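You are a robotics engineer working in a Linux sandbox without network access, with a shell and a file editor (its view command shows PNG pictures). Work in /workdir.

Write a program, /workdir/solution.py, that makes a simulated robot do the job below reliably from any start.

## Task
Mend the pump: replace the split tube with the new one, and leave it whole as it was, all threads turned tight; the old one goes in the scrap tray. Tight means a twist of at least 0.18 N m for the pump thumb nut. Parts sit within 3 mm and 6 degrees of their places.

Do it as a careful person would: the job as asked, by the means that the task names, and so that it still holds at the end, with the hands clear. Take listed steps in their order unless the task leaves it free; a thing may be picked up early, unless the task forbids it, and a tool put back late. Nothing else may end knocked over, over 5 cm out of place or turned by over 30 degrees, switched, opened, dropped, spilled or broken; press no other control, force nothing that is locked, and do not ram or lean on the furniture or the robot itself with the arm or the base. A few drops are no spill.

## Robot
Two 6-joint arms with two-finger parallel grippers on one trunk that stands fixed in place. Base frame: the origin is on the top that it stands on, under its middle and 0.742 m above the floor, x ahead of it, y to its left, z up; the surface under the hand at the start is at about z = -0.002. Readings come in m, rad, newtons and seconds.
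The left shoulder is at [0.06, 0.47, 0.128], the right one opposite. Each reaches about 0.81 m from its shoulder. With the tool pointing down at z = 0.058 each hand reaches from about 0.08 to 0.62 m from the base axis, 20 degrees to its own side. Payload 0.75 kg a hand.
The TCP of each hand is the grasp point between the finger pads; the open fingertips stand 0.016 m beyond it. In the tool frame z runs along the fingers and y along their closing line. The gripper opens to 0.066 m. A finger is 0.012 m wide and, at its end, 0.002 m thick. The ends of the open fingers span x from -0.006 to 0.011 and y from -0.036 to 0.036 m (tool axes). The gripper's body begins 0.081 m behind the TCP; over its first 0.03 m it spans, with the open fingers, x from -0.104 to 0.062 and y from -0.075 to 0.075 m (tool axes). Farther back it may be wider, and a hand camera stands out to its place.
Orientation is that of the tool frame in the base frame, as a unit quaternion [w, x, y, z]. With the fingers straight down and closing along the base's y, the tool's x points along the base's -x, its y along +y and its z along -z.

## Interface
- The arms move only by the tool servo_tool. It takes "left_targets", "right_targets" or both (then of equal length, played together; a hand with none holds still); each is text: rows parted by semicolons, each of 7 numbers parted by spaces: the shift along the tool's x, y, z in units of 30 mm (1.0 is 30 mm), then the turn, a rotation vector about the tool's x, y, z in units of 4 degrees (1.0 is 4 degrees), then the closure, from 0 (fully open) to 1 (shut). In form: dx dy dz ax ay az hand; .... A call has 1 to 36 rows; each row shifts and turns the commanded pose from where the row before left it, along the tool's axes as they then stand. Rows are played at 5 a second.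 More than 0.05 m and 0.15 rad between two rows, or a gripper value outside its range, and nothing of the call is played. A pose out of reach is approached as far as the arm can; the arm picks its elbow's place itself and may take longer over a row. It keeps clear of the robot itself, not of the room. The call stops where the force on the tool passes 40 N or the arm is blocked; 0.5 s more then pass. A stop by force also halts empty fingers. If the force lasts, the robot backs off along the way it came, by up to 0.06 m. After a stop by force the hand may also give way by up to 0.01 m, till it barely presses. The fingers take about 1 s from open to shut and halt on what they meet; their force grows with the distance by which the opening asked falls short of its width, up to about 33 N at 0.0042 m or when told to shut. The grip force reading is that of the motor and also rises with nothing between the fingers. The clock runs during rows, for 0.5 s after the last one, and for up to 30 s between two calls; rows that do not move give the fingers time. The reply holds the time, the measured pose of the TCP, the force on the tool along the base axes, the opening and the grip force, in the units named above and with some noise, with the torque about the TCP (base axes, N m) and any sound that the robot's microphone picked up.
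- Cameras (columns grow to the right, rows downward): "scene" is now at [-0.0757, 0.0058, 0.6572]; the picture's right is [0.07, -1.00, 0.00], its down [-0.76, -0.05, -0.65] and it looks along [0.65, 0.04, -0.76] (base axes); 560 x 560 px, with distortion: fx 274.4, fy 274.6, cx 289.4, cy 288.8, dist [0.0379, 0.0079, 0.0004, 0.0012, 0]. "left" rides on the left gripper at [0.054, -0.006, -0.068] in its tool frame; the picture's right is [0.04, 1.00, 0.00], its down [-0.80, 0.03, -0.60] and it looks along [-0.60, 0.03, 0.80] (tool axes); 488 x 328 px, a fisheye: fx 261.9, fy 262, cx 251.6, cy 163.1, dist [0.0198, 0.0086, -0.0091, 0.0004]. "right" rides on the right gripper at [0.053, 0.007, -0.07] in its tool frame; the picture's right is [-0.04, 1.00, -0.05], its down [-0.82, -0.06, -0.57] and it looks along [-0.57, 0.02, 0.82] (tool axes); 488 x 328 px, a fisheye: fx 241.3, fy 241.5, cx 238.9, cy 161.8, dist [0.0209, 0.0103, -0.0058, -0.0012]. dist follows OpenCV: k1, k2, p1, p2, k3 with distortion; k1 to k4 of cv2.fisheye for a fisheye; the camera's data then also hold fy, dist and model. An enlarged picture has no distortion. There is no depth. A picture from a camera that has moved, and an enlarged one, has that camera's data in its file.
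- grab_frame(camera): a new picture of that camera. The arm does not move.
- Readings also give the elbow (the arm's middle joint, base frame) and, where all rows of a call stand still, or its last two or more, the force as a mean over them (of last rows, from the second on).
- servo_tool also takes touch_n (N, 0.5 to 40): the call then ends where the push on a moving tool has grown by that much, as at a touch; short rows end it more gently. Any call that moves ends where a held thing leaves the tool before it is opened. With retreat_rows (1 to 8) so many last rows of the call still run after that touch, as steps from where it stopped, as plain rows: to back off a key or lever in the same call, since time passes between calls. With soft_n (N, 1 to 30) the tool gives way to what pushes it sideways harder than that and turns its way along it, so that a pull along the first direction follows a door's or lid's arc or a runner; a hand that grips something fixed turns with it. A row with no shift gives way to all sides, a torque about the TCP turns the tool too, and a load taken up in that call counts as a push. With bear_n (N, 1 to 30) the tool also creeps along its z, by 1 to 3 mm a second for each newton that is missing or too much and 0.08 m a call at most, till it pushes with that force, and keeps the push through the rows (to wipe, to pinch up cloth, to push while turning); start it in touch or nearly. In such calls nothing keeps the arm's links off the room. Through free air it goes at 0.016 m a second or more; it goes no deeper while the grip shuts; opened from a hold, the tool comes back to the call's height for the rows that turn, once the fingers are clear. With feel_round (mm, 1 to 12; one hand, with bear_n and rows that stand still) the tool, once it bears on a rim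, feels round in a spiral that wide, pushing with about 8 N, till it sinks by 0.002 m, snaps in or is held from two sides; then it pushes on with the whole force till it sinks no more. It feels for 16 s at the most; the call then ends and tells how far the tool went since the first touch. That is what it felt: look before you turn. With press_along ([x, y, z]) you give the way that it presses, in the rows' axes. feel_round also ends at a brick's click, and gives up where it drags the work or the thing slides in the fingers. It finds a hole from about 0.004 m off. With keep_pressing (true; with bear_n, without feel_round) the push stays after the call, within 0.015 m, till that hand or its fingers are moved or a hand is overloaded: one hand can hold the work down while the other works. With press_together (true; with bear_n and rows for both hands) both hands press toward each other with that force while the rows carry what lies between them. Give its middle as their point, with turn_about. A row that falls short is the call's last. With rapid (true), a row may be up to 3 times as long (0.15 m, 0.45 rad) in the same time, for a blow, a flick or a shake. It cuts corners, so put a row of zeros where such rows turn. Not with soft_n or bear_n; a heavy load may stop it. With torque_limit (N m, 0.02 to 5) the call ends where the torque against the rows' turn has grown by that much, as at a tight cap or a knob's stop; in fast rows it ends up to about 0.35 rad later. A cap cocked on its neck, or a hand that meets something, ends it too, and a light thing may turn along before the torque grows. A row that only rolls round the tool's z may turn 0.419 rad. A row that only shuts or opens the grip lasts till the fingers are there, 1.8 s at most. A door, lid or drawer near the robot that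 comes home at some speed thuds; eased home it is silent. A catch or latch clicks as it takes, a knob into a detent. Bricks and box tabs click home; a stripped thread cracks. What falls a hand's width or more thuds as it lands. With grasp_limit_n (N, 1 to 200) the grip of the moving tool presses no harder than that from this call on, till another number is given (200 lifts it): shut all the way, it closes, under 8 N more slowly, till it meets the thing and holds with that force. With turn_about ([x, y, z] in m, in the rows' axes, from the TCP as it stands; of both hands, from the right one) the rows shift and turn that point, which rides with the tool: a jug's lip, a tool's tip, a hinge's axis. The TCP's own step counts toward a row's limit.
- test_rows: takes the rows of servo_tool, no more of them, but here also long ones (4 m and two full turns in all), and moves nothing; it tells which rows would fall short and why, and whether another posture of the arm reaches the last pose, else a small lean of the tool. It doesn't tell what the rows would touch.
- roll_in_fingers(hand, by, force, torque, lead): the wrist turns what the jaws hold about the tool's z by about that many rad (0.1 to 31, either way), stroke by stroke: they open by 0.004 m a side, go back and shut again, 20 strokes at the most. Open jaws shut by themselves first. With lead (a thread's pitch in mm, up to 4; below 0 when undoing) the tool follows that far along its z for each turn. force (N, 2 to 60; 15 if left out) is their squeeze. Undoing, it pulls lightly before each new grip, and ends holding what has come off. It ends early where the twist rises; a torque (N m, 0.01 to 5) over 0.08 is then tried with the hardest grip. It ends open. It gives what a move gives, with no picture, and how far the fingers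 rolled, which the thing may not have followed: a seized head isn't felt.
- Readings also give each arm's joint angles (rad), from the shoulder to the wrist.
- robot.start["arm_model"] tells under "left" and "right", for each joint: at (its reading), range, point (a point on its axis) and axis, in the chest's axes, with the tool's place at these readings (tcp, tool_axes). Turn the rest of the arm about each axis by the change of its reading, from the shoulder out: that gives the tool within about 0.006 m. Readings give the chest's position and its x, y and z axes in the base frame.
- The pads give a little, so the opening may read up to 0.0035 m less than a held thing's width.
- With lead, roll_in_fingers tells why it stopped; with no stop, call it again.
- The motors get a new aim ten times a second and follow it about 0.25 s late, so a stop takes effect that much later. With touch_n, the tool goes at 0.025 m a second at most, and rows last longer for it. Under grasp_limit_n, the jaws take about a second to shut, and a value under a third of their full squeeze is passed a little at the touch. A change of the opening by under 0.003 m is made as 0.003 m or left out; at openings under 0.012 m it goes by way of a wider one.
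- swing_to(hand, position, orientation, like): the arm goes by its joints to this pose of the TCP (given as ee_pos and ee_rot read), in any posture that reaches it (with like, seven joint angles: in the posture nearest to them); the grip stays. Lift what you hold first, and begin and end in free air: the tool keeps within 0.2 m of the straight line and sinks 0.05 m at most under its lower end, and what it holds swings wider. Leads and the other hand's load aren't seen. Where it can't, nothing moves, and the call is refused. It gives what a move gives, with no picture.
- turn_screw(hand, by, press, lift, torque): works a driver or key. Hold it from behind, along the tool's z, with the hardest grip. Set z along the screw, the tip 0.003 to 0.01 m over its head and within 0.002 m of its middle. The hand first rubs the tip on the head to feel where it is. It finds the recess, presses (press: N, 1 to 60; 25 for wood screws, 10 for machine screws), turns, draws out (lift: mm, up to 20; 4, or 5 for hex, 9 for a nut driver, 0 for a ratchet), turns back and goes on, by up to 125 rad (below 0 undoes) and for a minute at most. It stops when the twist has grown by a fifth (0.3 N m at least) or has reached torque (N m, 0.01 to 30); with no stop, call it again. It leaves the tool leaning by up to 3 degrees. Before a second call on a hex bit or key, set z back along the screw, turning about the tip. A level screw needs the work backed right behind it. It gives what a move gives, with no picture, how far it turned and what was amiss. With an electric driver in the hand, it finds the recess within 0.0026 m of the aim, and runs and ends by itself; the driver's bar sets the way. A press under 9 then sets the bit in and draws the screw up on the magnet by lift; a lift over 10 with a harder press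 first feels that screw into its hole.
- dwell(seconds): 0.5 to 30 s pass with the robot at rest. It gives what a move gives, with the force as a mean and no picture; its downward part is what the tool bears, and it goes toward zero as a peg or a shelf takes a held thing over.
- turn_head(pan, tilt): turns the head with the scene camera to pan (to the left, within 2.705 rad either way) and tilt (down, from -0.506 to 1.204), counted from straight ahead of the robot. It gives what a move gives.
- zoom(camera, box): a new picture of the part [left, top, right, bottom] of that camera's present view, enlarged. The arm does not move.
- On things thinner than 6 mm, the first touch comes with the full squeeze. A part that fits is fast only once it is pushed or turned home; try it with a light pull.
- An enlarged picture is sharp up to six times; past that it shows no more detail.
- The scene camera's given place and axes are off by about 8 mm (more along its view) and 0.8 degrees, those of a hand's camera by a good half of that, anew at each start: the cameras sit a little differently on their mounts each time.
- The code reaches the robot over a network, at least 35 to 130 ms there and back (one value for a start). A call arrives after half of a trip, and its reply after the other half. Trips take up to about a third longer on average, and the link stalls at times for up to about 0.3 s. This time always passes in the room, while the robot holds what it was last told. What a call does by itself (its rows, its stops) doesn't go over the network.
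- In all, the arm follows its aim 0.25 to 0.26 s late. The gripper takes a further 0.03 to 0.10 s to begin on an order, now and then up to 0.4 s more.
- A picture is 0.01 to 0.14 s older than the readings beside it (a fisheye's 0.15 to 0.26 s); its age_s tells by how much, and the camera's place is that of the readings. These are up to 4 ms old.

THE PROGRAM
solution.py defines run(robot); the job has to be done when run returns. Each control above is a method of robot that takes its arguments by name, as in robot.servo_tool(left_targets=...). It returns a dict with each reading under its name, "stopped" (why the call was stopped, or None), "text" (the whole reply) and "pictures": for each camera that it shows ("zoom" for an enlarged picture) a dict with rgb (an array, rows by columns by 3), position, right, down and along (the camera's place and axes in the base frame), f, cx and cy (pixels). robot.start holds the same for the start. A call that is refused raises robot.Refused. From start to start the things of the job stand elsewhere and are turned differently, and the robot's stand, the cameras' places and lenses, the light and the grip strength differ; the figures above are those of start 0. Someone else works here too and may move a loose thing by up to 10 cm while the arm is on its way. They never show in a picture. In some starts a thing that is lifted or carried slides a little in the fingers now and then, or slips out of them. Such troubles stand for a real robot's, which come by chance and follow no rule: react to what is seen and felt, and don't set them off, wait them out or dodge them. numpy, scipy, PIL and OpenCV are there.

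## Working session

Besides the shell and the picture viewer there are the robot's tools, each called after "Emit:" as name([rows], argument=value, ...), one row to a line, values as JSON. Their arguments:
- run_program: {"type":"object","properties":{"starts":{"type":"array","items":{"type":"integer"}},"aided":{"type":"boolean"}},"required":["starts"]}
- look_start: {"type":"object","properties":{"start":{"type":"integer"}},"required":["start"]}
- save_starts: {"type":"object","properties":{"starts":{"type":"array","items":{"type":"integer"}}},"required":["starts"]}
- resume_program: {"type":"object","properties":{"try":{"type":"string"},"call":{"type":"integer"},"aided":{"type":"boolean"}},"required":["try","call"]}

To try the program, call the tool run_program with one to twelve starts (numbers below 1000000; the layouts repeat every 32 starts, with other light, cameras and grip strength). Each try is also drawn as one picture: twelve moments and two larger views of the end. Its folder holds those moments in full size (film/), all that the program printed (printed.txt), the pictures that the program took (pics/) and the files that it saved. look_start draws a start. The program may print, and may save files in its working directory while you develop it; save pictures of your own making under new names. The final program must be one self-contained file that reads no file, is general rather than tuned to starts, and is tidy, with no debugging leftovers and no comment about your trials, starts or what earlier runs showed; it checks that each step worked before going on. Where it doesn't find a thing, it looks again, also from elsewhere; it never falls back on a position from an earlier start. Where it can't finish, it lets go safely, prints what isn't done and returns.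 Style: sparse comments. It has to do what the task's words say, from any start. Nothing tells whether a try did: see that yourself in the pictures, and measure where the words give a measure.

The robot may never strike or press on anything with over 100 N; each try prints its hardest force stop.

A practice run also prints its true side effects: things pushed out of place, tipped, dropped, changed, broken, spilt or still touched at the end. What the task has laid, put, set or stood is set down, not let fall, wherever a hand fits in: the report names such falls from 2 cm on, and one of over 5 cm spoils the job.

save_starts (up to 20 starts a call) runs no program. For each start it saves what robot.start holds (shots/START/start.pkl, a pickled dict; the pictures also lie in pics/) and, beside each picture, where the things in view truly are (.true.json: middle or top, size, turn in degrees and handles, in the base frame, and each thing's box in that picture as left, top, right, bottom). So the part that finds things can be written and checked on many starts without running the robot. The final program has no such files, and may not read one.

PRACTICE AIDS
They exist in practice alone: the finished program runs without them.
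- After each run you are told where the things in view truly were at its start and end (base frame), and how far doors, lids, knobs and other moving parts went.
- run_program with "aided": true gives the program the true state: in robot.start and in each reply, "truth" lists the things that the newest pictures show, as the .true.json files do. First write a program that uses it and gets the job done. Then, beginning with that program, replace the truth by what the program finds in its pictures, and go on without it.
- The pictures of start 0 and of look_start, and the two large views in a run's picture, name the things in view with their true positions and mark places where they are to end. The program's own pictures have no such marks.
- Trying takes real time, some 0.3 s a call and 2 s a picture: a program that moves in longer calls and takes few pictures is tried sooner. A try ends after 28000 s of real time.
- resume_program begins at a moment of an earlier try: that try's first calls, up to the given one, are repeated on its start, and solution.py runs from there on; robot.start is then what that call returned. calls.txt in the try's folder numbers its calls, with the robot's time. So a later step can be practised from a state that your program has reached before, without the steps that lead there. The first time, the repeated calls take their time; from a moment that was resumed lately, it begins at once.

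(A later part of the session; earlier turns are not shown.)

```bash
cd /workdir; wc -l dev/p*.py; cat /tmp/a.py; echo ------; cat dev/lib.py; echo -----; cat dev/harness.py
```

```text
   91 dev/p1_math.py
  231 dev/p2_vision.py
  109 dev/p3_shapes.py
  271 dev/p4_arm.py
  356 dev/p5_world.py
  268 dev/p6_handling.py
  278 dev/p7_job.py
   40 dev/plan_test.py
   20 dev/plot.py
 1664 total
import sys; sys.argv=['x']; __name__='y'
exec(open('/workdir/dev/fall_test.py').read())
def debug(*a): pass
w=load('028_start97','s0'); rng=np.random.default_rng(0); E=[]
for k in range(300):
    a=w.arms[k%2]; T=a.facing([rng.uniform(.15,.35),rng.uniform(-.2,.2),.06],rng.uniform(-2.7,2.7))@pose(rotv([*rng.uniform(-.55,.55,2),0])); s,t,b=a.posture(T)
    if .22<s<.592 and .3<b<2.1 and abs(t)<2.8: q=a.solve(T)+a.offsets; E.append([wrap(q[5]*a.chain.sense-t),q[4]-b])
np.set_printoptions(precision=3); print(len(E),np.abs(E).max(0),np.median(np.abs(E),0),w.left.chain.lengths)
C=[c for c in cases('028') if c[4]]
for k,flip in ((19,1),(18,0),(8,0)):
    one(C[k]); A=sorted(DEV['all'],key=lambda a:-a[0]); _,e,poses=[a for a in A if (a[2][a[1].shape[0]][2,2]>0)==flip][0]; T=poses[e.shape[0]]; sc=load(C[k][0],'s0').scale
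    def sco(cr,ch,hr):
        plan=nut_plan()[:3]+[rod((0,0,ch),(0,0,4),cr,0,BRASS,16,weight=.3),rod((0,0,ch-.1),(0,0,13.5),hr,0,(170,140,50),12)]
        return fit(e.view,[build(plan,sc),build(board_plan(),sc)],lambda x:[T@twist(x*spread(1,1,2,2)),poses[0]@shift(z=-.01)],[0],6)[1].score()
    print(k,'hole',np.array([sco(9.5,0,h) for h in (2.6,2.8,3,3.2)]))
    if flip: print('r',np.array([sco(r,0,2.9) for r in (9,9.25,9.5,9.75,10)]),'h',np.array([sco(9.5,h,2.9) for h in (-.5,0,.5,1)]))
------
import sys; sys.path.insert(0,'/workdir/dev')
import build as _b
exec(_b.core())
import json,glob
def fits_of(run):
    L=pickle.load(open(f'/workdir/runs/{run}/log.pkl','rb')); out=[]
    for n,k,r in L:
        if n=='zoom': last=r['pictures']['zoom']
        if n=='fit': out.append(dict(k,pic=last,run=run))
    return out
PLANS={'pump':lambda:pump_plan()+board_plan(),'cover':lambda:cover_plan(),'left nut':lambda:nut_plan(),'right nut':lambda:nut_plan(),'split tube':lambda:tube_plan(TAN,BROWN),'new tube':lambda:tube_plan(WHITE,CREAM),'scrap tray':lambda:tray_plan()}
def sheet(ims,cols,path='/tmp/m.png',size=None):
    if size: ims=[cv2.resize(i,(size,size*i.shape[0]//i.shape[1]),interpolation=cv2.INTER_AREA) for i in ims]
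    while len(ims)%cols: ims.append(ims[0]*0)
    cv2.imwrite(path,np.vstack([np.hstack(ims[i:i+cols]) for i in range(0,len(ims),cols)]))
def shot_truth(s):
    f=glob.glob(f'/workdir/shots/{s}/pics/*scene.true.json'); T=json.load(open(f[0])); T=T if isinstance(T,list) else T.get('things',T)
    d={}
    for t in T:
        if 'centre' in t: d.setdefault(t['name'],t)
    return d
def load(run,ck):
    class U(pickle.Unpickler):
        def find_class(s,m,n):
            return globals()[n] if n in globals() and isinstance(globals()[n],type) and not m.startswith(('numpy','scipy')) else super().find_class(m,n)
    return U(open(f'/workdir/runs/{run}/ck_{ck}.pkl','rb')).load()[0]
-----

# ================= DEV HARNESS
import pickle, os, traceback, time
np.set_printoptions(precision=1, suppress=True, linewidth=200)
DEV = dict(rec=None, n=0)
class Rec:
    def __init__(s, robot):
        s.robot=robot; s.start=robot.start; s.Refused=robot.Refused; s.log=[('start',{},robot.start)]; s.calls=0; s.truth={}; s.t=0
        s.take(robot.start)
    def take(s,r):
        d={}
        for t in r.get('truth',[]):
            if 'centre' in t: d.setdefault(t['name'],[]).append(t)
        s.truth.update(d); s.fresh=d; s.t=r.get('time_s',s.t)
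    def __getattr__(s,n):
        def f(**k):
            r=getattr(s.robot,n)(**k); s.calls+=1
            s.log.append((n,k,r)); s.take(r)
            if r.get('stopped'): debug('STOPPED',n,r['stopped'])
            ex=extra(r)
            if ex and n!='zoom': debug('REPLY',n,ex)
            return r
        return f
def extra(r): return {k:v for k,v in r.items() if not(k.startswith(('left_','right_','chest','head pan','left joints allow','right joints allow')) or k in('stopped','text','time_s','truth','pictures','arm_model'))}
def debug(*a):
    R=DEV['rec']
    print(f'[{R.calls} {R.t:.0f}s]' if R else '',*[('%.3f'%x if isinstance(x,float) else x) for x in a],flush=True)
def overlay(edges,poses,k=2):
    im=cv2.resize(np.clip(edges.view.rgb@np.linalg.inv(VIVID),0,255).astype(np.uint8),None,fx=k,fy=k,interpolation=cv2.INTER_CUBIC)[...,::-1].copy()
    for p,f in zip(edges.project(poses)[0],edges.found):
        cv2.circle(im,tuple(int(v) for v in np.round(np.clip((p+.5)*k-.5,-1e4,1e4)*16)),22,(0,255,0) if f>0.3 else (0,0,255),-1,cv2.LINE_AA,4)
    return im
def debug_fit(w,sight,edges,poses,d):
    DEV['n']+=1; R=DEV['rec']; DEV['last']=(edges,poses)
    if DEV.get('quiet'): return
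    U=spread(1,1,1,1)
    debug('fit',DEV['n'],sight.eye.side,'%.2f'%sight.score,'cam',d[0]/U,*['%s %.2f %s'%(p.name,s,d[1+list(sight.places).index(p)]/U if p in sight.places else '') for p,s in sight.scores.items()])
    if R:
        os.makedirs('fits',exist_ok=True); cv2.imwrite(f"fits/{DEV['n']:03d}.jpg",overlay(edges,poses))
        parts=w.known()
        R.log.append(('fit',dict(n=DEV['n'],eye=sight.eye.side,poses=poses,names=[p.name for p in parts],holders=[getattr(p.holder,'side',getattr(p.holder,'name',None)) for p in parts],gaps=[a.gap() for a in w.arms],scale=w.scale,scores={p.name:s for p,s in sight.scores.items()}),{}))
TRUE={'left nut':'pump thumb nut','right nut':'pump thumb nut','cover':'pump cover','new tube':'new tube','split tube':'split tube','scrap tray':'scrap tray','pump':'detergent pump'}
def truth(*names):
    R=DEV['rec']
    for n in names: debug('TRUTH',n,[(t['centre'],t['yaw'],t['tilt'],t['foot_top_z']) for t in R.fresh.get(n,[])])
def compare(w):
    for p in w.known():
        c=apply(p.pose(),p.middle); ts=DEV['rec'].truth.get(TRUE[p.name],[])
        if ts:
            t=min(ts,key=lambda t:norm(c-t['centre'])); debug('ERR',p.name,(c-t['centre'])*1e3,'yaw %.0f'%(wrap(yaw_of(p.pose())-t['yaw']*DEG)/DEG))
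def checkpoint(w,name):
    R=DEV['rec']; w.link.robot=None
    pickle.dump((w,R.calls,DEV['n']),open(f'ck_{name}.pkl'.replace(' ','_'),'wb')); w.link.robot=R
    debug('CHECKPOINT',name)
def restore(path):
    w,calls,DEV['n']=pickle.loads(path); [p.__dict__.setdefault("askew",False) for p in w.parts]; R=DEV['rec']; R.calls=calls; w.link.robot=R
    return w
def run(robot):
    import sys,types
    m=sys.modules.setdefault(World.__module__,types.ModuleType(World.__module__))
    for k,v in list(globals().items()):
        if isinstance(v,type) and not hasattr(m,k): setattr(m,k,v)
    R=DEV['rec']=Rec(robot); t=time.time()
    try: trial(R)
    except Exception: traceback.print_exc(file=sys.stdout)
    finally:
        pickle.dump(R.log,open('log.pkl','wb'))
        debug('real time %.0f cpu %.0f'%(time.time()-t,time.process_time()))
```

```bash
cd /workdir; cat dev/p1_math.py dev/p2_vision.py
```

```text
"""Replace the tube of a roller pump: nuts off, cover off, tubes swapped, cover on, nuts tight."""
import cv2
import numpy as np
from scipy.optimize import least_squares
from scipy.spatial import ConvexHull
from scipy.spatial.transform import Rotation

MM = 1e-3
DEG = np.pi / 180
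DOWN = np.diag([-1.0, 1.0, -1.0])


class Trouble(Exception):
    """A step did not work."""


# ---------------------------------------------------------------- poses

def pose(R=None, p=(0, 0, 0)):
    T = np.eye(4)
    if R is not None:
        T[:3, :3] = R
    T[:3, 3] = p
    return T


def shift(x=0.0, y=0.0, z=0.0):
    return pose(None, (x, y, z))


def rotv(v):
    return cv2.Rodrigues(np.array(v, float))[0]


def logr(T):
    return Rotation.from_matrix(T[:3, :3]).as_rotvec()


def rz(angle):
    return rotv([0, 0, angle])


def inv(T):
    return pose(T[:3, :3].T, -T[:3, :3].T @ T[:3, 3])


def apply(T, points):
    return np.asarray(points) @ T[:3, :3].T + T[:3, 3]


def twist(x):
    return pose(rotv(x[3:6]), x[:3])


def untwist(T):
    return np.r_[T[:3, 3], logr(T)]


def nudged(T, x):
    return pose(rotv(x[3:6]) @ T[:3, :3], T[:3, 3] + x[:3])


def miss(goal, T):
    return np.r_[goal[:3, 3] - T[:3, 3], logr(goal[:3, :3] @ T[:3, :3].T)]


def norm(v):
    return np.linalg.norm(v, axis=-1)


def unit(v):
    return v / np.maximum(norm(v), 1e-12)[..., None]


def wrap(angle):
    return (angle + np.pi) % (2 * np.pi) - np.pi


def yaw_of(T):
    return np.arctan2(T[1, 0], T[0, 0])


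def tilt_of(T):
    return np.arccos(np.clip(T[2, 2], -1, 1))


def spread(side, up, tilt, turn):
    """Standard deviations of a pose, given in mm and degrees."""
    return np.array([side * MM, side * MM, up * MM, tilt * DEG, tilt * DEG, turn * DEG])


# ---------------------------------------------------------------- fitting shapes to pictures

# Colours count for more than brightness, which changes with the hand's shadow.
VIVID = (1.6 * np.eye(3) - 0.7 / 3).astype(np.float32)


class Solid:
    """Convex hull of some points, grown by a rounding radius."""

    def __init__(self, points, radius, colour, weight=1.0, alpha=1.0, shade=0.28):
        self.v, self.r = np.array(points, float), radius
        self.colour, self.weight, self.alpha, self.shade = colour @ VIVID, weight, alpha, shade
        hull = ConvexHull(self.v)
        eq = hull.equations
        edges = np.array([(*np.delete(corners, k), f, g)
                          for f, (corners, others) in enumerate(zip(hull.simplices, hull.neighbors))
                          for k, g in enumerate(others) if f < g and eq[f, :3] @ eq[g, :3] < 0.9999])
        self.ends, self.sides = edges[:, :2], eq[edges[:, 2:], :3]
        eq = eq[np.unique(np.round(eq[:, :3], 4) + 0.0, axis=0, return_index=True)[1]]
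        self.n, self.d = eq[:, :3], eq[:, 3] - radius
        self.centre = self.v.mean(0)
        self.reach = norm(self.v - self.centre).max() + 2 * radius

    def hit(self, eye, rays):
        to = self.centre - eye
        near = np.flatnonzero(to @ to - (rays @ to) ** 2 < self.reach ** 2)
        slope = rays[near] @ self.n.T
        t = -(self.n @ eye + self.d) / np.where(np.abs(slope) < 1e-12, 1e-12, slope)
        enter = np.where(slope < 0, t, -np.inf)
        ok = (enter.max(1) < np.where(slope < 0, np.inf, t).min(1)) & (enter.max(1) > 0)
        return near[ok], enter[ok].max(1), self.n[enter[ok].argmax(1)]

    def outline(self, eye, pitch):
        a, b = self.v[self.ends[:, 0]], self.v[self.ends[:, 1]]
        front = np.einsum('ekj,ej->ek', self.sides, eye - a) > self.r
        rim = front[:, 0] != front[:, 1]
        crease = front.all(1) & ((self.sides[:, 0] * self.sides[:, 1]).sum(1) < 0.6)
        e = np.flatnonzero(rim | crease)
        arc = np.r_[0, np.cumsum(norm(unit(a[e] - eye) - unit(b[e] - eye)))]
        at = np.interp(np.arange(pitch / 2, arc[-1] - 1e-9, pitch), arc, np.arange(len(arc)))
        e = e[at.astype(int)]
        points = a[e] + at[:, None] % 1 * (b - a)[e]
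        mid = unit(self.sides[e].sum(1))
        out = unit(np.cross((b - a)[e], points - eye))
        out *= np.where((out * mid).sum(1) < 0, -1, 1)[:, None]
        self.tag = np.c_[e, at % 1]  # DEV
        return points + self.r * np.where(rim[e, None], out, mid), out, np.where(rim[e], 1, 0.3) * self.weight


def camera_pose(picture):
    U, _, V = np.linalg.svd(np.column_stack([picture['right'], picture['down'], picture['along']]))
    return pose(U @ V, picture['position'])


def lens_pixels(picture, xy):
    xy = np.asarray(xy, float)
    r, k = np.maximum(norm(xy), 1e-9), picture.get('dist')
    if k is None:
        gain = np.ones_like(r)
    elif picture.get('model') == 'fisheye':
        t = np.arctan(r)
        gain = t * (1 + k[0] * t ** 2 + k[1] * t ** 4 + k[2] * t ** 6 + k[3] * t ** 8) / r
    else:
        gain = 1 + k[0] * r ** 2 + k[1] * r ** 4
    return xy * gain[..., None] * [picture['f'], picture.get('fy', picture['f'])] + [picture['cx'], picture['cy']]


class View:
    """An enlarged picture, which is a plain pinhole view."""

    def __init__(self, picture):
        self.rgb, self.f = picture['rgb'].astype(np.float32) @ VIVID, picture['f']
        self.c = np.array([picture['cx'], picture['cy']])
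        self.size = np.array(self.rgb.shape[1::-1])
        self.told = camera_pose(picture)
        self.blurred = {}

    def pixels(self, points):
        return points[..., :2] / np.maximum(points[..., 2:], 1e-4) * self.f + self.c

    def rays(self, uv):
        return unit(np.concatenate([(uv - self.c) / self.f, np.ones(np.shape(uv)[:-1] + (1,))], -1))

    def blank(self, points):
        """Paint over whatever has these corners."""
        outline = cv2.convexHull(np.clip(self.pixels(points), -1e4, 1e4).astype(np.int32))
        for thickness in (cv2.FILLED, 12):
            cv2.drawContours(self.rgb, [outline], 0, np.median(self.rgb, (0, 1)).tolist(), thickness)

    def sample(self, uv, blur):
        if blur not in self.blurred:
            self.blurred[blur] = cv2.GaussianBlur(self.rgb, (0, 0), blur)
        return cv2.remap(self.blurred[blur], uv.astype(np.float32), None, cv2.INTER_LINEAR,
                         borderMode=cv2.BORDER_REPLICATE)


def trace(view, shapes, poses, uv):
    """Expected colour and depth at some pixels; the poses are in the camera's frame."""
    rays = view.rays(uv)
    depth, colour = np.full(len(rays), 9.0), np.full((len(rays), 3), 165.0)
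    for opaque in (True, False):
        for shape, T in zip(shapes, poses):
            eye, local, up = inv(T)[:3, 3], rays @ T[:3, :3], view.told[2, :3] @ T[:3, :3]
            for solid in shape:
                if (solid.alpha == 1) != opaque:
                    continue
                k, t, n = solid.hit(eye, local)
                ok = t < depth[k]
                lit = solid.colour * (1 - solid.shade * np.minimum(1 - n[ok] @ up, 1))[:, None]
                colour[k[ok]] += solid.alpha * (lit - colour[k[ok]])
                if opaque:
                    depth[k[ok]] = t[ok]
    return colour, depth


class Edges:
    """Points on the visible edges of the wanted shapes, with the colour step expected across each."""

    def __init__(self, view, shapes, poses, wanted, pitch=4.0):
        rows = []
        for i in wanted:
            T = poses[i]
            for solid in shapes[i]:
                if solid.weight:
                    P, N, w = solid.outline(inv(T)[:3, 3], pitch / view.f)
                    rows.append(np.c_[P, N, apply(T, P), N @ T[:2, :3].T, w, np.full(len(P), i)])
                    rows[-1] = np.c_[rows[-1], np.full(len(P), shapes[i].index(solid)), solid.tag]  # DEV
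        A = np.vstack(rows)
        uv = view.pixels(A[:, 6:9])
        inside = (A[:, 8] > 0.01) & (uv > 3).all(1) & (uv < view.size - 4).all(1)
        A, uv = A[inside], uv[inside]
        n, k, far = unit(A[:, 9:11]), len(A), norm(A[:, 6:9])
        colour, depth = trace(view, shapes, poses, np.r_[uv + 2.5 * n, uv - 2.0 * n])
        step = colour[:k] - colour[k:]
        ok = (np.minimum(depth[:k], depth[k:] + 6 * MM) > far * (1 - 5 / view.f) - 2 * MM) & (norm(step) > 22)
        if ok.sum() < 12:
            raise Trouble('nothing of it is in view')
        self.view, self.P, self.N, self.shape = view, A[ok, :3], A[ok, 3:6], A[ok, 12].astype(int)
        self.step, self.contrast = unit(step[ok]), norm(step[ok])
        self.w = A[ok, 11] * np.clip(self.contrast / 70, 0, 1)
        self.found = np.zeros(ok.sum())
        self.tag = A[ok, 13:]  # DEV

    def project(self, poses):
        T = np.array(poses)[self.shape]
        points = np.einsum('nij,nj->ni', T[:, :3, :3], self.P) + T[:, :3, 3]
        return self.view.pixels(points), unit(np.einsum('nij,nj->ni', T[:, :2, :3], self.N))

    def match(self, uv, n, reach, blur):
        """How far along its normal each edge lies in the picture, and how clearly it shows."""
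        d = max(0.5, blur / 2)
        s = np.arange(-int(reach / d) - 2, int(reach / d) + 3) * d
        line = uv[:, None] + s[None, :, None] * n[:, None]
        beside = n[:, None, ::-1] * [1, -1] * 1.5 * max(1, blur)
        values = sum(self.view.sample(line + k * beside, blur) for k in (-1, 0, 1)) / 3
        slope = (values[:, 2:] - values[:, :-2]) * 1.25 * np.hypot(blur, 1.0) / d
        g = np.einsum('nkc,nc->nk', slope, self.step)
        g *= np.clip(g / (norm(slope) + 1e-6), 0, 1)
        mid = g[:, 1:-1]
        strength = np.maximum(mid, 0) / (0.5 * self.contrast[:, None])
        peak = (mid >= g[:, 2:]) & (mid > g[:, :-2]) & (mid > 7)
        merit = peak * strength / (1 + strength) * np.exp(-(s[2:-2] / reach) ** 2)
        i, k = np.arange(len(uv)), merit.argmax(1)
        a, b, c = g[i, k], g[i, k + 1], g[i, k + 2]
        off = s[k + 2] + d * np.clip(0.5 * (a - c) / np.minimum(a - 2 * b + c, -1e-6), -0.5, 0.5)
        return off, peak[i, k] * np.clip(2 * strength[i, k] - 0.2, 0, 1)

    def slide(self, poses, reach, turns=(0,), growths=(1,)):
        """The shift, turn and growth in the picture that match best: its score and the moved points."""
        uv, n = self.project(poses)
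        k = 3 if reach < 45 else 4
        small = cv2.GaussianBlur(self.view.rgb, (0, 0), 0.8 * k)[::k, ::k]
        G = np.concatenate([cv2.Sobel(small, -1, 1, 0), cv2.Sobel(small, -1, 0, 1)], 2) / 8
        G /= norm(G)[..., None] + 8
        d = np.arange(-int(reach / k) - 1, int(reach / k) + 2)
        size = [cv2.getOptimalDFTSize(v + len(d)) for v in G.shape[:2]]
        spectrum = np.fft.rfft2(G, size, (0, 1))
        expected = np.c_[self.step * n[:, :1], self.step * n[:, 1:]] * (self.w / self.w.sum())[:, None]
        mid, best = uv.mean(0), (-1, uv)
        for turn in turns:
            for growth in growths:
                moved = (uv - mid) @ rz(turn)[:2, :2].T * growth + mid
                p = np.round(moved / k).astype(int)
                stamp = np.zeros(size + [6], np.float32)
                np.add.at(stamp, (p[:, 1] % size[0], p[:, 0] % size[1]), expected)
                score = np.fft.irfft2((spectrum * np.fft.rfft2(stamp, axes=(0, 1)).conj()).sum(2), size)[np.ix_(d, d)]
                y, x = np.unravel_index(score.argmax(), score.shape)
                if score[y, x] > best[0]:
                    best = (score[y, x], moved + [d[x] * k, d[y] * k])
        return best

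    def score(self, shapes=None):
        w = self.w if shapes is None else self.w * np.isin(self.shape, shapes)
        return w @ self.found / (w.sum() + 2)


def fit(view, shapes, place, wanted, size, search=0, turns=(0,), growths=(1,), steady=0):
    """Fit x, which has a unit normal prior; place(x) gives the poses of the shapes in the camera's frame.

    The last `steady` entries of x move only in the fine stages.
    """
    x, eye = np.zeros(size), np.eye(size)

    def linearise():
        uv, n = edges.project(place(x))
        return uv, n, np.stack([(edges.project(place(x + 1e-3 * d))[0] - uv) / 1e-3 for d in eye], -1)

    stages = [(10, 2.0), (6, 1.2), (3, 0.7), (2.5, 0.7)]
    if search:
        edges = Edges(view, shapes, place(x), wanted)
        goal = edges.slide(place(x), search, turns, growths)[1]
        for _ in range(3):
            uv, _, J = linearise()
            J = J.reshape(-1, size)
            x += np.linalg.solve(2 * J.T @ J / len(J) + eye, 2 * J.T @ (goal - uv).ravel() / len(J) - x)
        stages.insert(0, (16, 3.0))
    for reach, blur in stages:
        edges = Edges(view, shapes, place(x), wanted)
        _, n, J = linearise()
        J = np.einsum('nk,nkj->nj', n, J) * (np.arange(size) < size - steady * (reach > 5))
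        for _ in range(3):
            off, seen = edges.match(*edges.project(place(x)), reach, blur)
            dx = np.zeros(size)
            for width in (1, 0.5, 0.3, 0.3):
                w = edges.w * seen / (1 + ((off - J @ dx) / (width * reach)) ** 2) ** 2 * 0.6 / reach
                dx = np.linalg.solve(J.T @ (w[:, None] * J) + eye, J.T @ (w * off) - x)
                edges.found = seen * (np.abs(off - J @ dx) < 1.6)
            x += dx
    return x, edges
```

```bash
cd /workdir; cat dev/p3_shapes.py dev/p4_arm.py
```

```text
# ---------------------------------------------------------------- shapes (mm, at nominal size)

GREY, DARK, BLUE, BLACK = (215, 215, 220), (62, 62, 74), (62, 92, 160), (45, 45, 48)
BRASS, WHITE, CREAM, TAN = (210, 175, 40), (245, 245, 248), (250, 245, 225), (205, 175, 125)
ORANGE, BROWN, RED = (235, 125, 85), (175, 125, 70), (215, 60, 65)
STUD = 52


def box(x, y, z, r, colour, **more):
    x, y, z = ((min(v) + r, max(v) - r) for v in (x, y, z))
    return [(a, b, c) for a in x for b in y for c in z], r, colour, more


def rod(a, b, radius, r, colour, sides=24, **more):
    a, b = np.array(a, float), np.array(b, float)
    w = unit(b - a)
    u = unit(np.cross(w, [0, 0, 1] if abs(w[2]) < 0.9 else [1, 0, 0]))
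    t = np.arange(sides)[:, None] * 2 * np.pi / sides
    ring = (radius - r) * (1 + (np.pi / sides) ** 2 / 3) * (np.cos(t) * u + np.sin(t) * np.cross(w, u))
    return np.r_[a + r * w + ring, b - r * w + ring], r, colour, more


def build(plan, scale=1.0):
    return [Solid(np.array(p) * MM * scale, r * MM * scale, colour, **more) for p, r, colour, more in plan]


def pump_plan():
    """Origin on the top face under the rotor, x through the studs, y from the tube's bar to its bend."""
    plan = [box((-64.9, 64.9), (-60.05, 60.05), (-50.5, 0), 3, GREY),
            box((-62.5, 62.5), (-60.25, -57), (-22.5, -2.2), 0, (30, 85, 130), weight=0.5),
            box((-18.5, 18.5), (-59.3, -56.3), (-0.5, 8.5), 0.5, DARK)]
    for m in (-1, 1):
        plan += [box((m * 35.9, m * 46.3), (-42.6, 1), (-0.5, 18.4), 0.5, DARK),
                 box((m * 40.6, m * 46.3), (-59.3, -42.6), (-0.5, 18.4), 0.5, DARK),
                 rod((m * STUD, 0, 0), (m * STUD, 0, 18), 8.3, 0.3, DARK),
                 rod((m * STUD, 0, 18), (m * STUD, 0, 37.4), 2.7, 0.5, (190, 190, 200), 12, weight=0.6)]
    plan.append(rod((0, 0, 0), (0, 0, 16.35), 11.15, 0.5, ORANGE))
    for a in np.array([90, 210, 330]) * DEG:
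        x, y = 16.5 * np.cos(a), 16.5 * np.sin(a)
        spoke = np.array(box((0, 17), (-3, 3), (14, 16.35), 0, ORANGE)[0]) @ rz(a).T
        plan += [rod((x, y, 0), (x, y, 14), 7, 0.5, GREY, 12, weight=0), (spoke, 0, ORANGE, dict(weight=0))]
    bed = [(36, -56), (-36, -56)] + [(36 * np.cos(a), 36 * np.sin(a)) for a in np.arange(9) * np.pi / 8]
    plan.append(([(x, y, z) for x, y in bed for z in (-1, 0.05)], 0, (150, 150, 153), dict(weight=0)))
    for k in range(8):
        plan.append(([(r * np.cos(a), r * np.sin(a), z) for a in (k * np.pi / 8, (k + 1) * np.pi / 8)
                      for r in (36.2, 43.7) for z in (0, 18.4)], 0, DARK, {}))
    return plan


def board_plan():
    return [box((-334, 334), (-102, 139), (-61, -50), 0.5, BLUE, weight=0)]


def cover_plan():
    return [box((-63.1, 63.1), (-47.3, 46.2), (0, 4.5), 0, (70, 90, 98), alpha=0.72),
            rod((0, 0, 3.3), (0, 0, 18.8), 11, 1.2, (58, 56, 72))]


def nut_plan():
    lobe = [(-15, 12.2), (-5.5, 13), (5.5, 13), (15, 12.2)]
    plan = [([rz((first + a + b) * DEG) @ [r, 0, z] for a in range(0, 360, 90) for b, r in lobe for z in (4, 13.4)],
             0, BRASS, {}) for first in (0, 30, 60)]
    return plan + [rod((0, 0, 0), (0, 0, 4), 8, 0, BRASS, 12, weight=0.3),
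                   rod((0, 0, -0.1), (0, 0, 13.5), 3.2, 0, (170, 140, 50), 12)]


def tray_plan():
    half = [(75, -73), (75, 73), (68, 80), (-68, 80)]
    rim = np.array(half + [(-x, -y) for x, y in half])
    floor = [(*0.95 * corner, z) for corner in rim for z in (0, 4)]
    section = ((0.92, 0), (0.95, 0), (1, 24.5), (0.96, 24.5))
    walls = [[(*k * corner, z) for corner in ends for k, z in section] for ends in zip(rim, np.roll(rim, 1, 0))]
    return [(points, 0, RED, dict(shade=0)) for points in [floor] + walls]


def tube_plan(bar, hose):
    plan = [box((-39.75, 39.75), (-55.8, -42.9), (0, 17.3), 0.8, bar),
            box((-14.7, 14.7), (-55.8, -49.6), (16.5, 31.15), 0.8, bar)]
    bend = [(30.6 * np.cos(a), 30.6 * np.sin(a), 4.6) for a in np.arange(9) * np.pi / 8]
    path = [(30.6, -42.9, 4.6)] + bend + [(-30.6, -42.9, 4.6)]
    plan += [rod(a, b, 4.5, 0, hose, 12) for a, b in zip(path, path[1:])]
    return plan + [rod((x, -55.8, 7.3), (x, -70.6, 7.3), 3.6, 0.5, bar, 12) for x in (-30.6, 30.6)]


def leaflet_plan():
    """The room behind the board, where the leaflet leans."""
    return [([(x, y, z) for x in (-300, 300) for y, z in ((152, -61), (290, 200), (500, 200), (500, -61))], 0, WHITE, {})]


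def hand_points(gap):
    """Points on the outside of an open hand, in the tool's frame."""
    side = gap / MM / 2
    finger = [(x, side + y, z) for xs, y, z in (((-2, 8), 2, 16), ((-9, 12), 11, -4), ((-17, 16), 20, -24),
                                                ((-25, 21), 32, -50)) for x in xs]
    body = [(-30, 75, -81), (30, 75, -81), (-65, 30, -81), (-104, 25, -81), (-104, 25, -120), (70, 20, -55)]
    return np.vstack([np.array(finger + body) * [1, m, 1] for m in (-1, 1)]) * MM


def fingers_plan(gap):
    plan = []
    for m in (-1, 1):
        wedge = [(x, y, 16) for x in (-2.38, 7.63) for y in (-0.06, 1.52)]
        wedge += [(-25.39, 6.39, -48), (-25.39, 30.8, -48), (15.42, 3.97, -24), (15.42, 19.81, -24)]
        root = box((-17, 21), (6, 40), (-75, -22), 0, BLACK)[0]
        plan += [((np.array(points) + [0, gap / MM / 2, 0]) * [1, m, 1], 0, BLACK, dict(weight=weight))
                 for points, weight in ((wedge, 1), (root, 0))]
    return plan


# ---------------------------------------------------------------- arms

JOINTS = [0, 1, 3, 4, 5, 6]
FULL_GAP = 0.066
TIP = 0.016


class Link:
    """The robot, with its latest readings."""

    def __init__(self, robot):
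        self.robot, self.last = robot, robot.start

    def __call__(self, name, **arguments):
        try:
            reply = getattr(self.robot, name)(**arguments)
        except self.robot.Refused as refusal:
            raise Trouble(f'{name} was refused: {refusal}')
        if 'left_ee_pos' in reply:
            self.last = reply
        return reply


class Chain:
    def __init__(self, model, chest):
        self.at = np.array(model['at'])[JOINTS]
        self.point = np.array(model['point'])[JOINTS] + chest
        self.axis = unit(np.array(model['axis'])[JOINTS])
        axes = Rotation.from_matrix(np.array(model['tool_axes']).T).as_matrix()
        self.home = pose(axes, np.array(model['tcp']) + chest)
        self.shoulder, self.lengths = self.point[1], norm(np.diff(self.point[[1, 2, 4]], axis=0))
        self.wrist = apply(inv(self.home), self.point[4])
        self.sense = np.sign(self.axis[5] @ axes[:, 2])
        self.axis[5], self.point[5] = self.sense * axes[:, 2], self.home[:3, 3]

    def forward(self, q):
        T, axes, points = np.eye(4), [], []
        for axis, point, angle in zip(self.axis, self.point, q - self.at):
            axes.append(T[:3, :3] @ axis)
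            points.append(apply(T, point))
            R = rotv(axis * angle)
            T = T @ pose(R, point - R @ point)
        T = T @ self.home
        return T, np.vstack([np.cross(axes, T[:3, 3] - np.array(points)).T, np.array(axes).T])

    def stretch(self, T):
        return norm(apply(T, self.wrist) - self.shoulder)

    def inverse(self, T, q=None):
        fresh = q is None
        if fresh:
            now, then = (apply(P, self.wrist) - self.shoulder for P in (T, self.home))
            swing = wrap(np.arctan2(now[1], now[0]) - np.arctan2(then[1], then[0]))
            q = np.array([self.at[0] + swing * self.axis[0, 2], 0.3, 1.3, 0, 1.5, 0])
            F, J = self.forward(q)
            q[5] = wrap(yaw_of(T) - yaw_of(F)) * np.sign(J[5, 5])
        for _ in range(40):
            F, J = self.forward(q)
            error = miss(T, F)
            if np.abs(error).max() < 1e-6:
                break
            d = np.linalg.solve(J.T @ J + 1e-6 * np.eye(6), J.T @ error)
            q = q + d * min(1, 0.25 / max(np.abs(d).max(), 1e-9))
        return wrap(q) if fresh else q


class Arm:
    """One arm. Its poses are true ones: the readings corrected by what its camera has seen."""

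    STRETCH = 0.597
    SAG = 0.008
    # A fading shake of the wrist, which frees its joints from their friction.
    DITHER = np.outer([1, -0.8, 0.6, -0.4, 0.2, 0], [0, 0, 0, 0.02, 0.02, 0.02])

    def __init__(self, link, side):
        start = link.last
        self.link, self.side, self.sign = link, side, 1 if side == 'left' else -1
        self.chain = Chain(start['arm_model'][side], np.array(start['chest position']))
        self.lens = start['pictures'][side]
        self.told_mount = inv(self.read()) @ camera_pose(self.lens)
        self.mount = self.told_mount
        self.offsets, self.base, self.fix = np.zeros(6), np.zeros(6), np.zeros(6)
        self.aim = self.joints()
        self.closure = 0.0

    def reading(self, name):
        return self.link.last[f'{self.side}_{name}']

    def read(self):
        w, x, y, z = self.reading('ee_rot')
        return pose(Rotation.from_quat([x, y, z, w]).as_matrix(), self.reading('ee_pos'))

    def gap(self):
        return self.reading('finger_gap')

    def torque(self):
        """The twist against a forward roll of the hand."""
        return -self.read()[:3, 2] @ self.reading('torque')

    def joints(self):
        q = np.array(self.reading('joint angles'))[JOINTS]
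        T, J = self.chain.forward(q)
        w = np.array([100, 100, 100, 1, 1, 1])
        return q + np.linalg.solve(J.T @ (w[:, None] * J) + np.eye(6), J.T @ (w * miss(self.read(), T)))

    def pose(self, q=None):
        q = self.joints() if q is None else q
        return nudged(self.chain.forward(q + self.offsets)[0], self.base + self.fix)

    def camera(self):
        return self.pose() @ self.mount

    def solve(self, T, near=None):
        T = nudged(T, -self.base - self.fix)
        over = max(0.0, self.chain.stretch(T) - self.STRETCH)
        T[:3, 3] -= over * unit(apply(T, self.chain.wrist) - self.chain.shoulder) * [1.1, 1.1, 0]
        if near is not None:
            return self.chain.inverse(T, near + self.offsets) - self.offsets
        return wrap(self.chain.inverse(T) - self.offsets)

    def facing(self, p, turn=0.0):
        """Fingers down at a point, with the wrist turned that far from its middle."""
        d = np.asarray(p) - self.chain.shoulder
        return pose(rz(np.arctan2(d[1], d[0]) - turn) @ DOWN, p)

    def turned(self):
        return self.chain.sense * (self.joints() + self.offsets)[5]

    def posture(self, tools):
        """The stretch of the arm, and the turn and the bend of the wrist, for an array of tool poses."""
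        d = tools[..., :3, :3] @ self.chain.wrist + tools[..., :3, 3] - self.chain.shoulder
        stretch, (upper, fore) = norm(d), self.chain.lengths
        fold = np.arccos(np.clip((stretch ** 2 + fore ** 2 - upper ** 2) / (2 * stretch * fore), -1, 1))
        slope = (np.arcsin(d[..., 2] / stretch) - fold)[..., None]
        forearm = np.cos(slope) * unit(d * [1, 1, 0]) + np.sin(slope) * [0, 0, 1]
        x, y, z = np.einsum('...ij,...i->j...', tools[..., :3, :3], forearm)
        return stretch, np.arctan2(y, -x), np.arctan2(np.hypot(x, y), z)

    def send(self, aims, **options):
        """Play joint aims as rows of tool steps; tells whether a limit of torque ended them."""
        steps, q = [], self.aim
        for aim in aims:
            d = untwist(inv(self.chain.forward(q)[0]) @ self.chain.forward(aim)[0])
            angle = max(norm(d[3:]), abs(aim[5] - q[5]))
            count = int(max(norm(d[:3]) / 0.045, angle / (0.14 if (aim - q)[:5].any() else 0.41))) + 1
            steps += [q + (aim - q) * (k + 1) / count for k in range(count)]
            q = aim
        for first in range(0, len(steps), 36):
            rows, T = [], self.chain.forward(self.aim)[0]
            for aim in steps[first:first + 36]:
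                N = self.chain.forward(aim)[0]
                row = np.r_[untwist(inv(T) @ N) / np.repeat([0.03, 4 * DEG], 3), self.closure]
                rows.append(' '.join(f'{v:.5f}' for v in row))
                T = N
            reply = self.link('servo_tool', **{f'{self.side}_targets': ';'.join(rows)}, **options)
            self.aim = aim
            if reply['stopped'] or 'out of reach' in reply['text']:
                self.aim = self.joints()
                if 'torque grew' in str(reply['stopped']):
                    return True
                raise Trouble(f"the {self.side} arm stopped: {reply['stopped'] or 'out of reach'}")
        return False

    def go(self, *goals, step=0.035, rest=1, dither=False):
        """Straight lines through the goals."""
        q, T, aims = self.aim, self.pose(self.aim), []
        for goal in goals:
            begin, end = q, self.solve(goal)
            roll = abs(end[5] - q[5])
            angle = max(norm(miss(goal, T)[3:]), roll + abs(end[0] - q[0]) * (roll > 1.5))
            count = int(max(norm(goal[:3, 3] - T[:3, 3]) / step, angle / 0.13)) + 1
            for t in np.arange(1, count + 1) / count:
                blend = begin + t * (end - begin)
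                q = self.solve(pose(self.pose(blend)[:3, :3], (T + t * (goal - T))[:3, 3]), blend)
                aims.append(q)
            T = goal
        self.send(aims + (list(q + self.DITHER) if dither else [q] * rest))

    def trim(self, error, point, gain):
        """The change of aim that moves a point of the tool by the error, sparing the joints that stick most."""
        T, J = self.chain.forward(self.joints() + self.offsets)
        J[:3] += np.cross(J[3:].T, T[:3, :3] @ point).T
        free, w, dq = [1, 3, 4, 5], 1 / spread(0.1, 0.3, 1.2, 0.3), np.zeros(6)
        dq[free] = np.linalg.lstsq(w[:, None] * J[:, free], w * error, rcond=None)[0]
        if norm((error - J @ dq)[3:]) > 2.5 * DEG:
            dq = np.linalg.solve(J, error)
        return gain * dq

    def settle(self, goal, allowed, point=(0, 0, TIP), tries=5):
        """Bring a point of the tool to its place; tells whether it was there already."""
        at = shift(*point)
        for attempt in range(tries):
            error = miss(goal @ at, self.pose() @ at)
            debug('settle', error / spread(1, 1, 1, 1), (self.aim - self.joints()) * 1e3)  # DEV
            e = np.abs(error / allowed)
            if max(norm(e[:2]), e[2], norm(e[3:5]), e[5]) < 1:
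                return attempt == 0
            aim = self.aim.copy()
            if error[2] > allowed[2]:
                aim[1] = min(aim[1], self.joints()[1] - self.SAG)
            self.send(aim + self.trim(error, point, 0.7 if norm(error[:3]) > 2 * MM else 0.4) + self.DITHER)
        return False

    def close_in(self, goal, allowed):
        """Settle for a grip, and go on with it if the hand hangs too low."""
        self.settle(goal, allowed, tries=3)
        if self.height() < goal[2, 3] - 2 * MM:
            self.settle(goal, allowed, tries=4)

    def relax(self):
        self.send([self.joints()])

    def height(self):
        return self.pose()[2, 3]

    def lag(self):
        """How far the command lies below the hand."""
        return self.height() - self.pose(self.aim)[2, 3]

    def rise(self, height, step=0.008):
        self.go(shift(z=height) @ self.pose(self.aim), step=step, rest=0)

    def dip(self, depth):
        """Go down by the shoulder alone, so that no other joint slips sideways."""
        self.send([self.aim - np.eye(6)[1] * depth / self.chain.forward(self.aim)[1][2, 1]])

    def bear(self, lead):
        """Set how far the shoulder's command lies below it: about a newton for each mm beyond its friction."""
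        lever = -self.chain.forward(self.aim)[1][2, 1]
        self.dip(lead - lever * (self.aim - self.joints())[1])

    def lower(self, depth, step=0.003, straight=True):
        """Go down by that much; tells False if the hand comes to bear on something first."""
        goal, free_lag = self.height() - depth, max(self.lag(), 0.007)
        while self.height() > goal:
            if self.lag() > free_lag + 1.2 * step:
                return False
            before = self.height()
            if straight:
                self.rise(-step)
            else:
                self.dip(step)
            if before - self.height() > 0.7 * step:
                free_lag = min(self.lag(), 0.015)
            debug('lower', (before - self.height()) * 1e3, 'lag', self.lag() * 1e3, 'xy', (self.pose() @ shift(z=TIP))[:2, 3] * 1e3, 'F', self.reading('wrist_force'))  # DEV
        return True

    def wiggle(self, size, drift=0):
        """Swelling and fading circles of the wrist, while the aim drifts."""
        t = np.linspace(0, 1, 22)[:, None]
        a = 7 * np.pi * t
        circles = np.c_[0 * a, 0 * a, 0 * a, np.cos(a), np.sin(a), np.sin(1.6 * a)]
        self.send(self.aim + np.minimum(3 * t, 1) * drift + size * np.sin(np.pi * t) * circles)

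    def roll(self, angle, step=0.4, **options):
        count = int(abs(angle) / step) + 1
        angles = self.chain.sense * angle * np.arange(1, count + 1) / count
        return self.send(self.aim + np.outer(angles, np.eye(6)[5]), **options)

    def rolled(self):
        return self.chain.sense * self.aim[5]

    def roll_to(self, angle, step=0.4, **options):
        return angle != self.rolled() and self.roll(angle - self.rolled(), step, **options)

    def grip(self, gap, **options):
        self.closure = float(np.clip(1 - gap / FULL_GAP, 0, 1))
        self.send([self.aim] * 3, **options)
        return self.gap()
```

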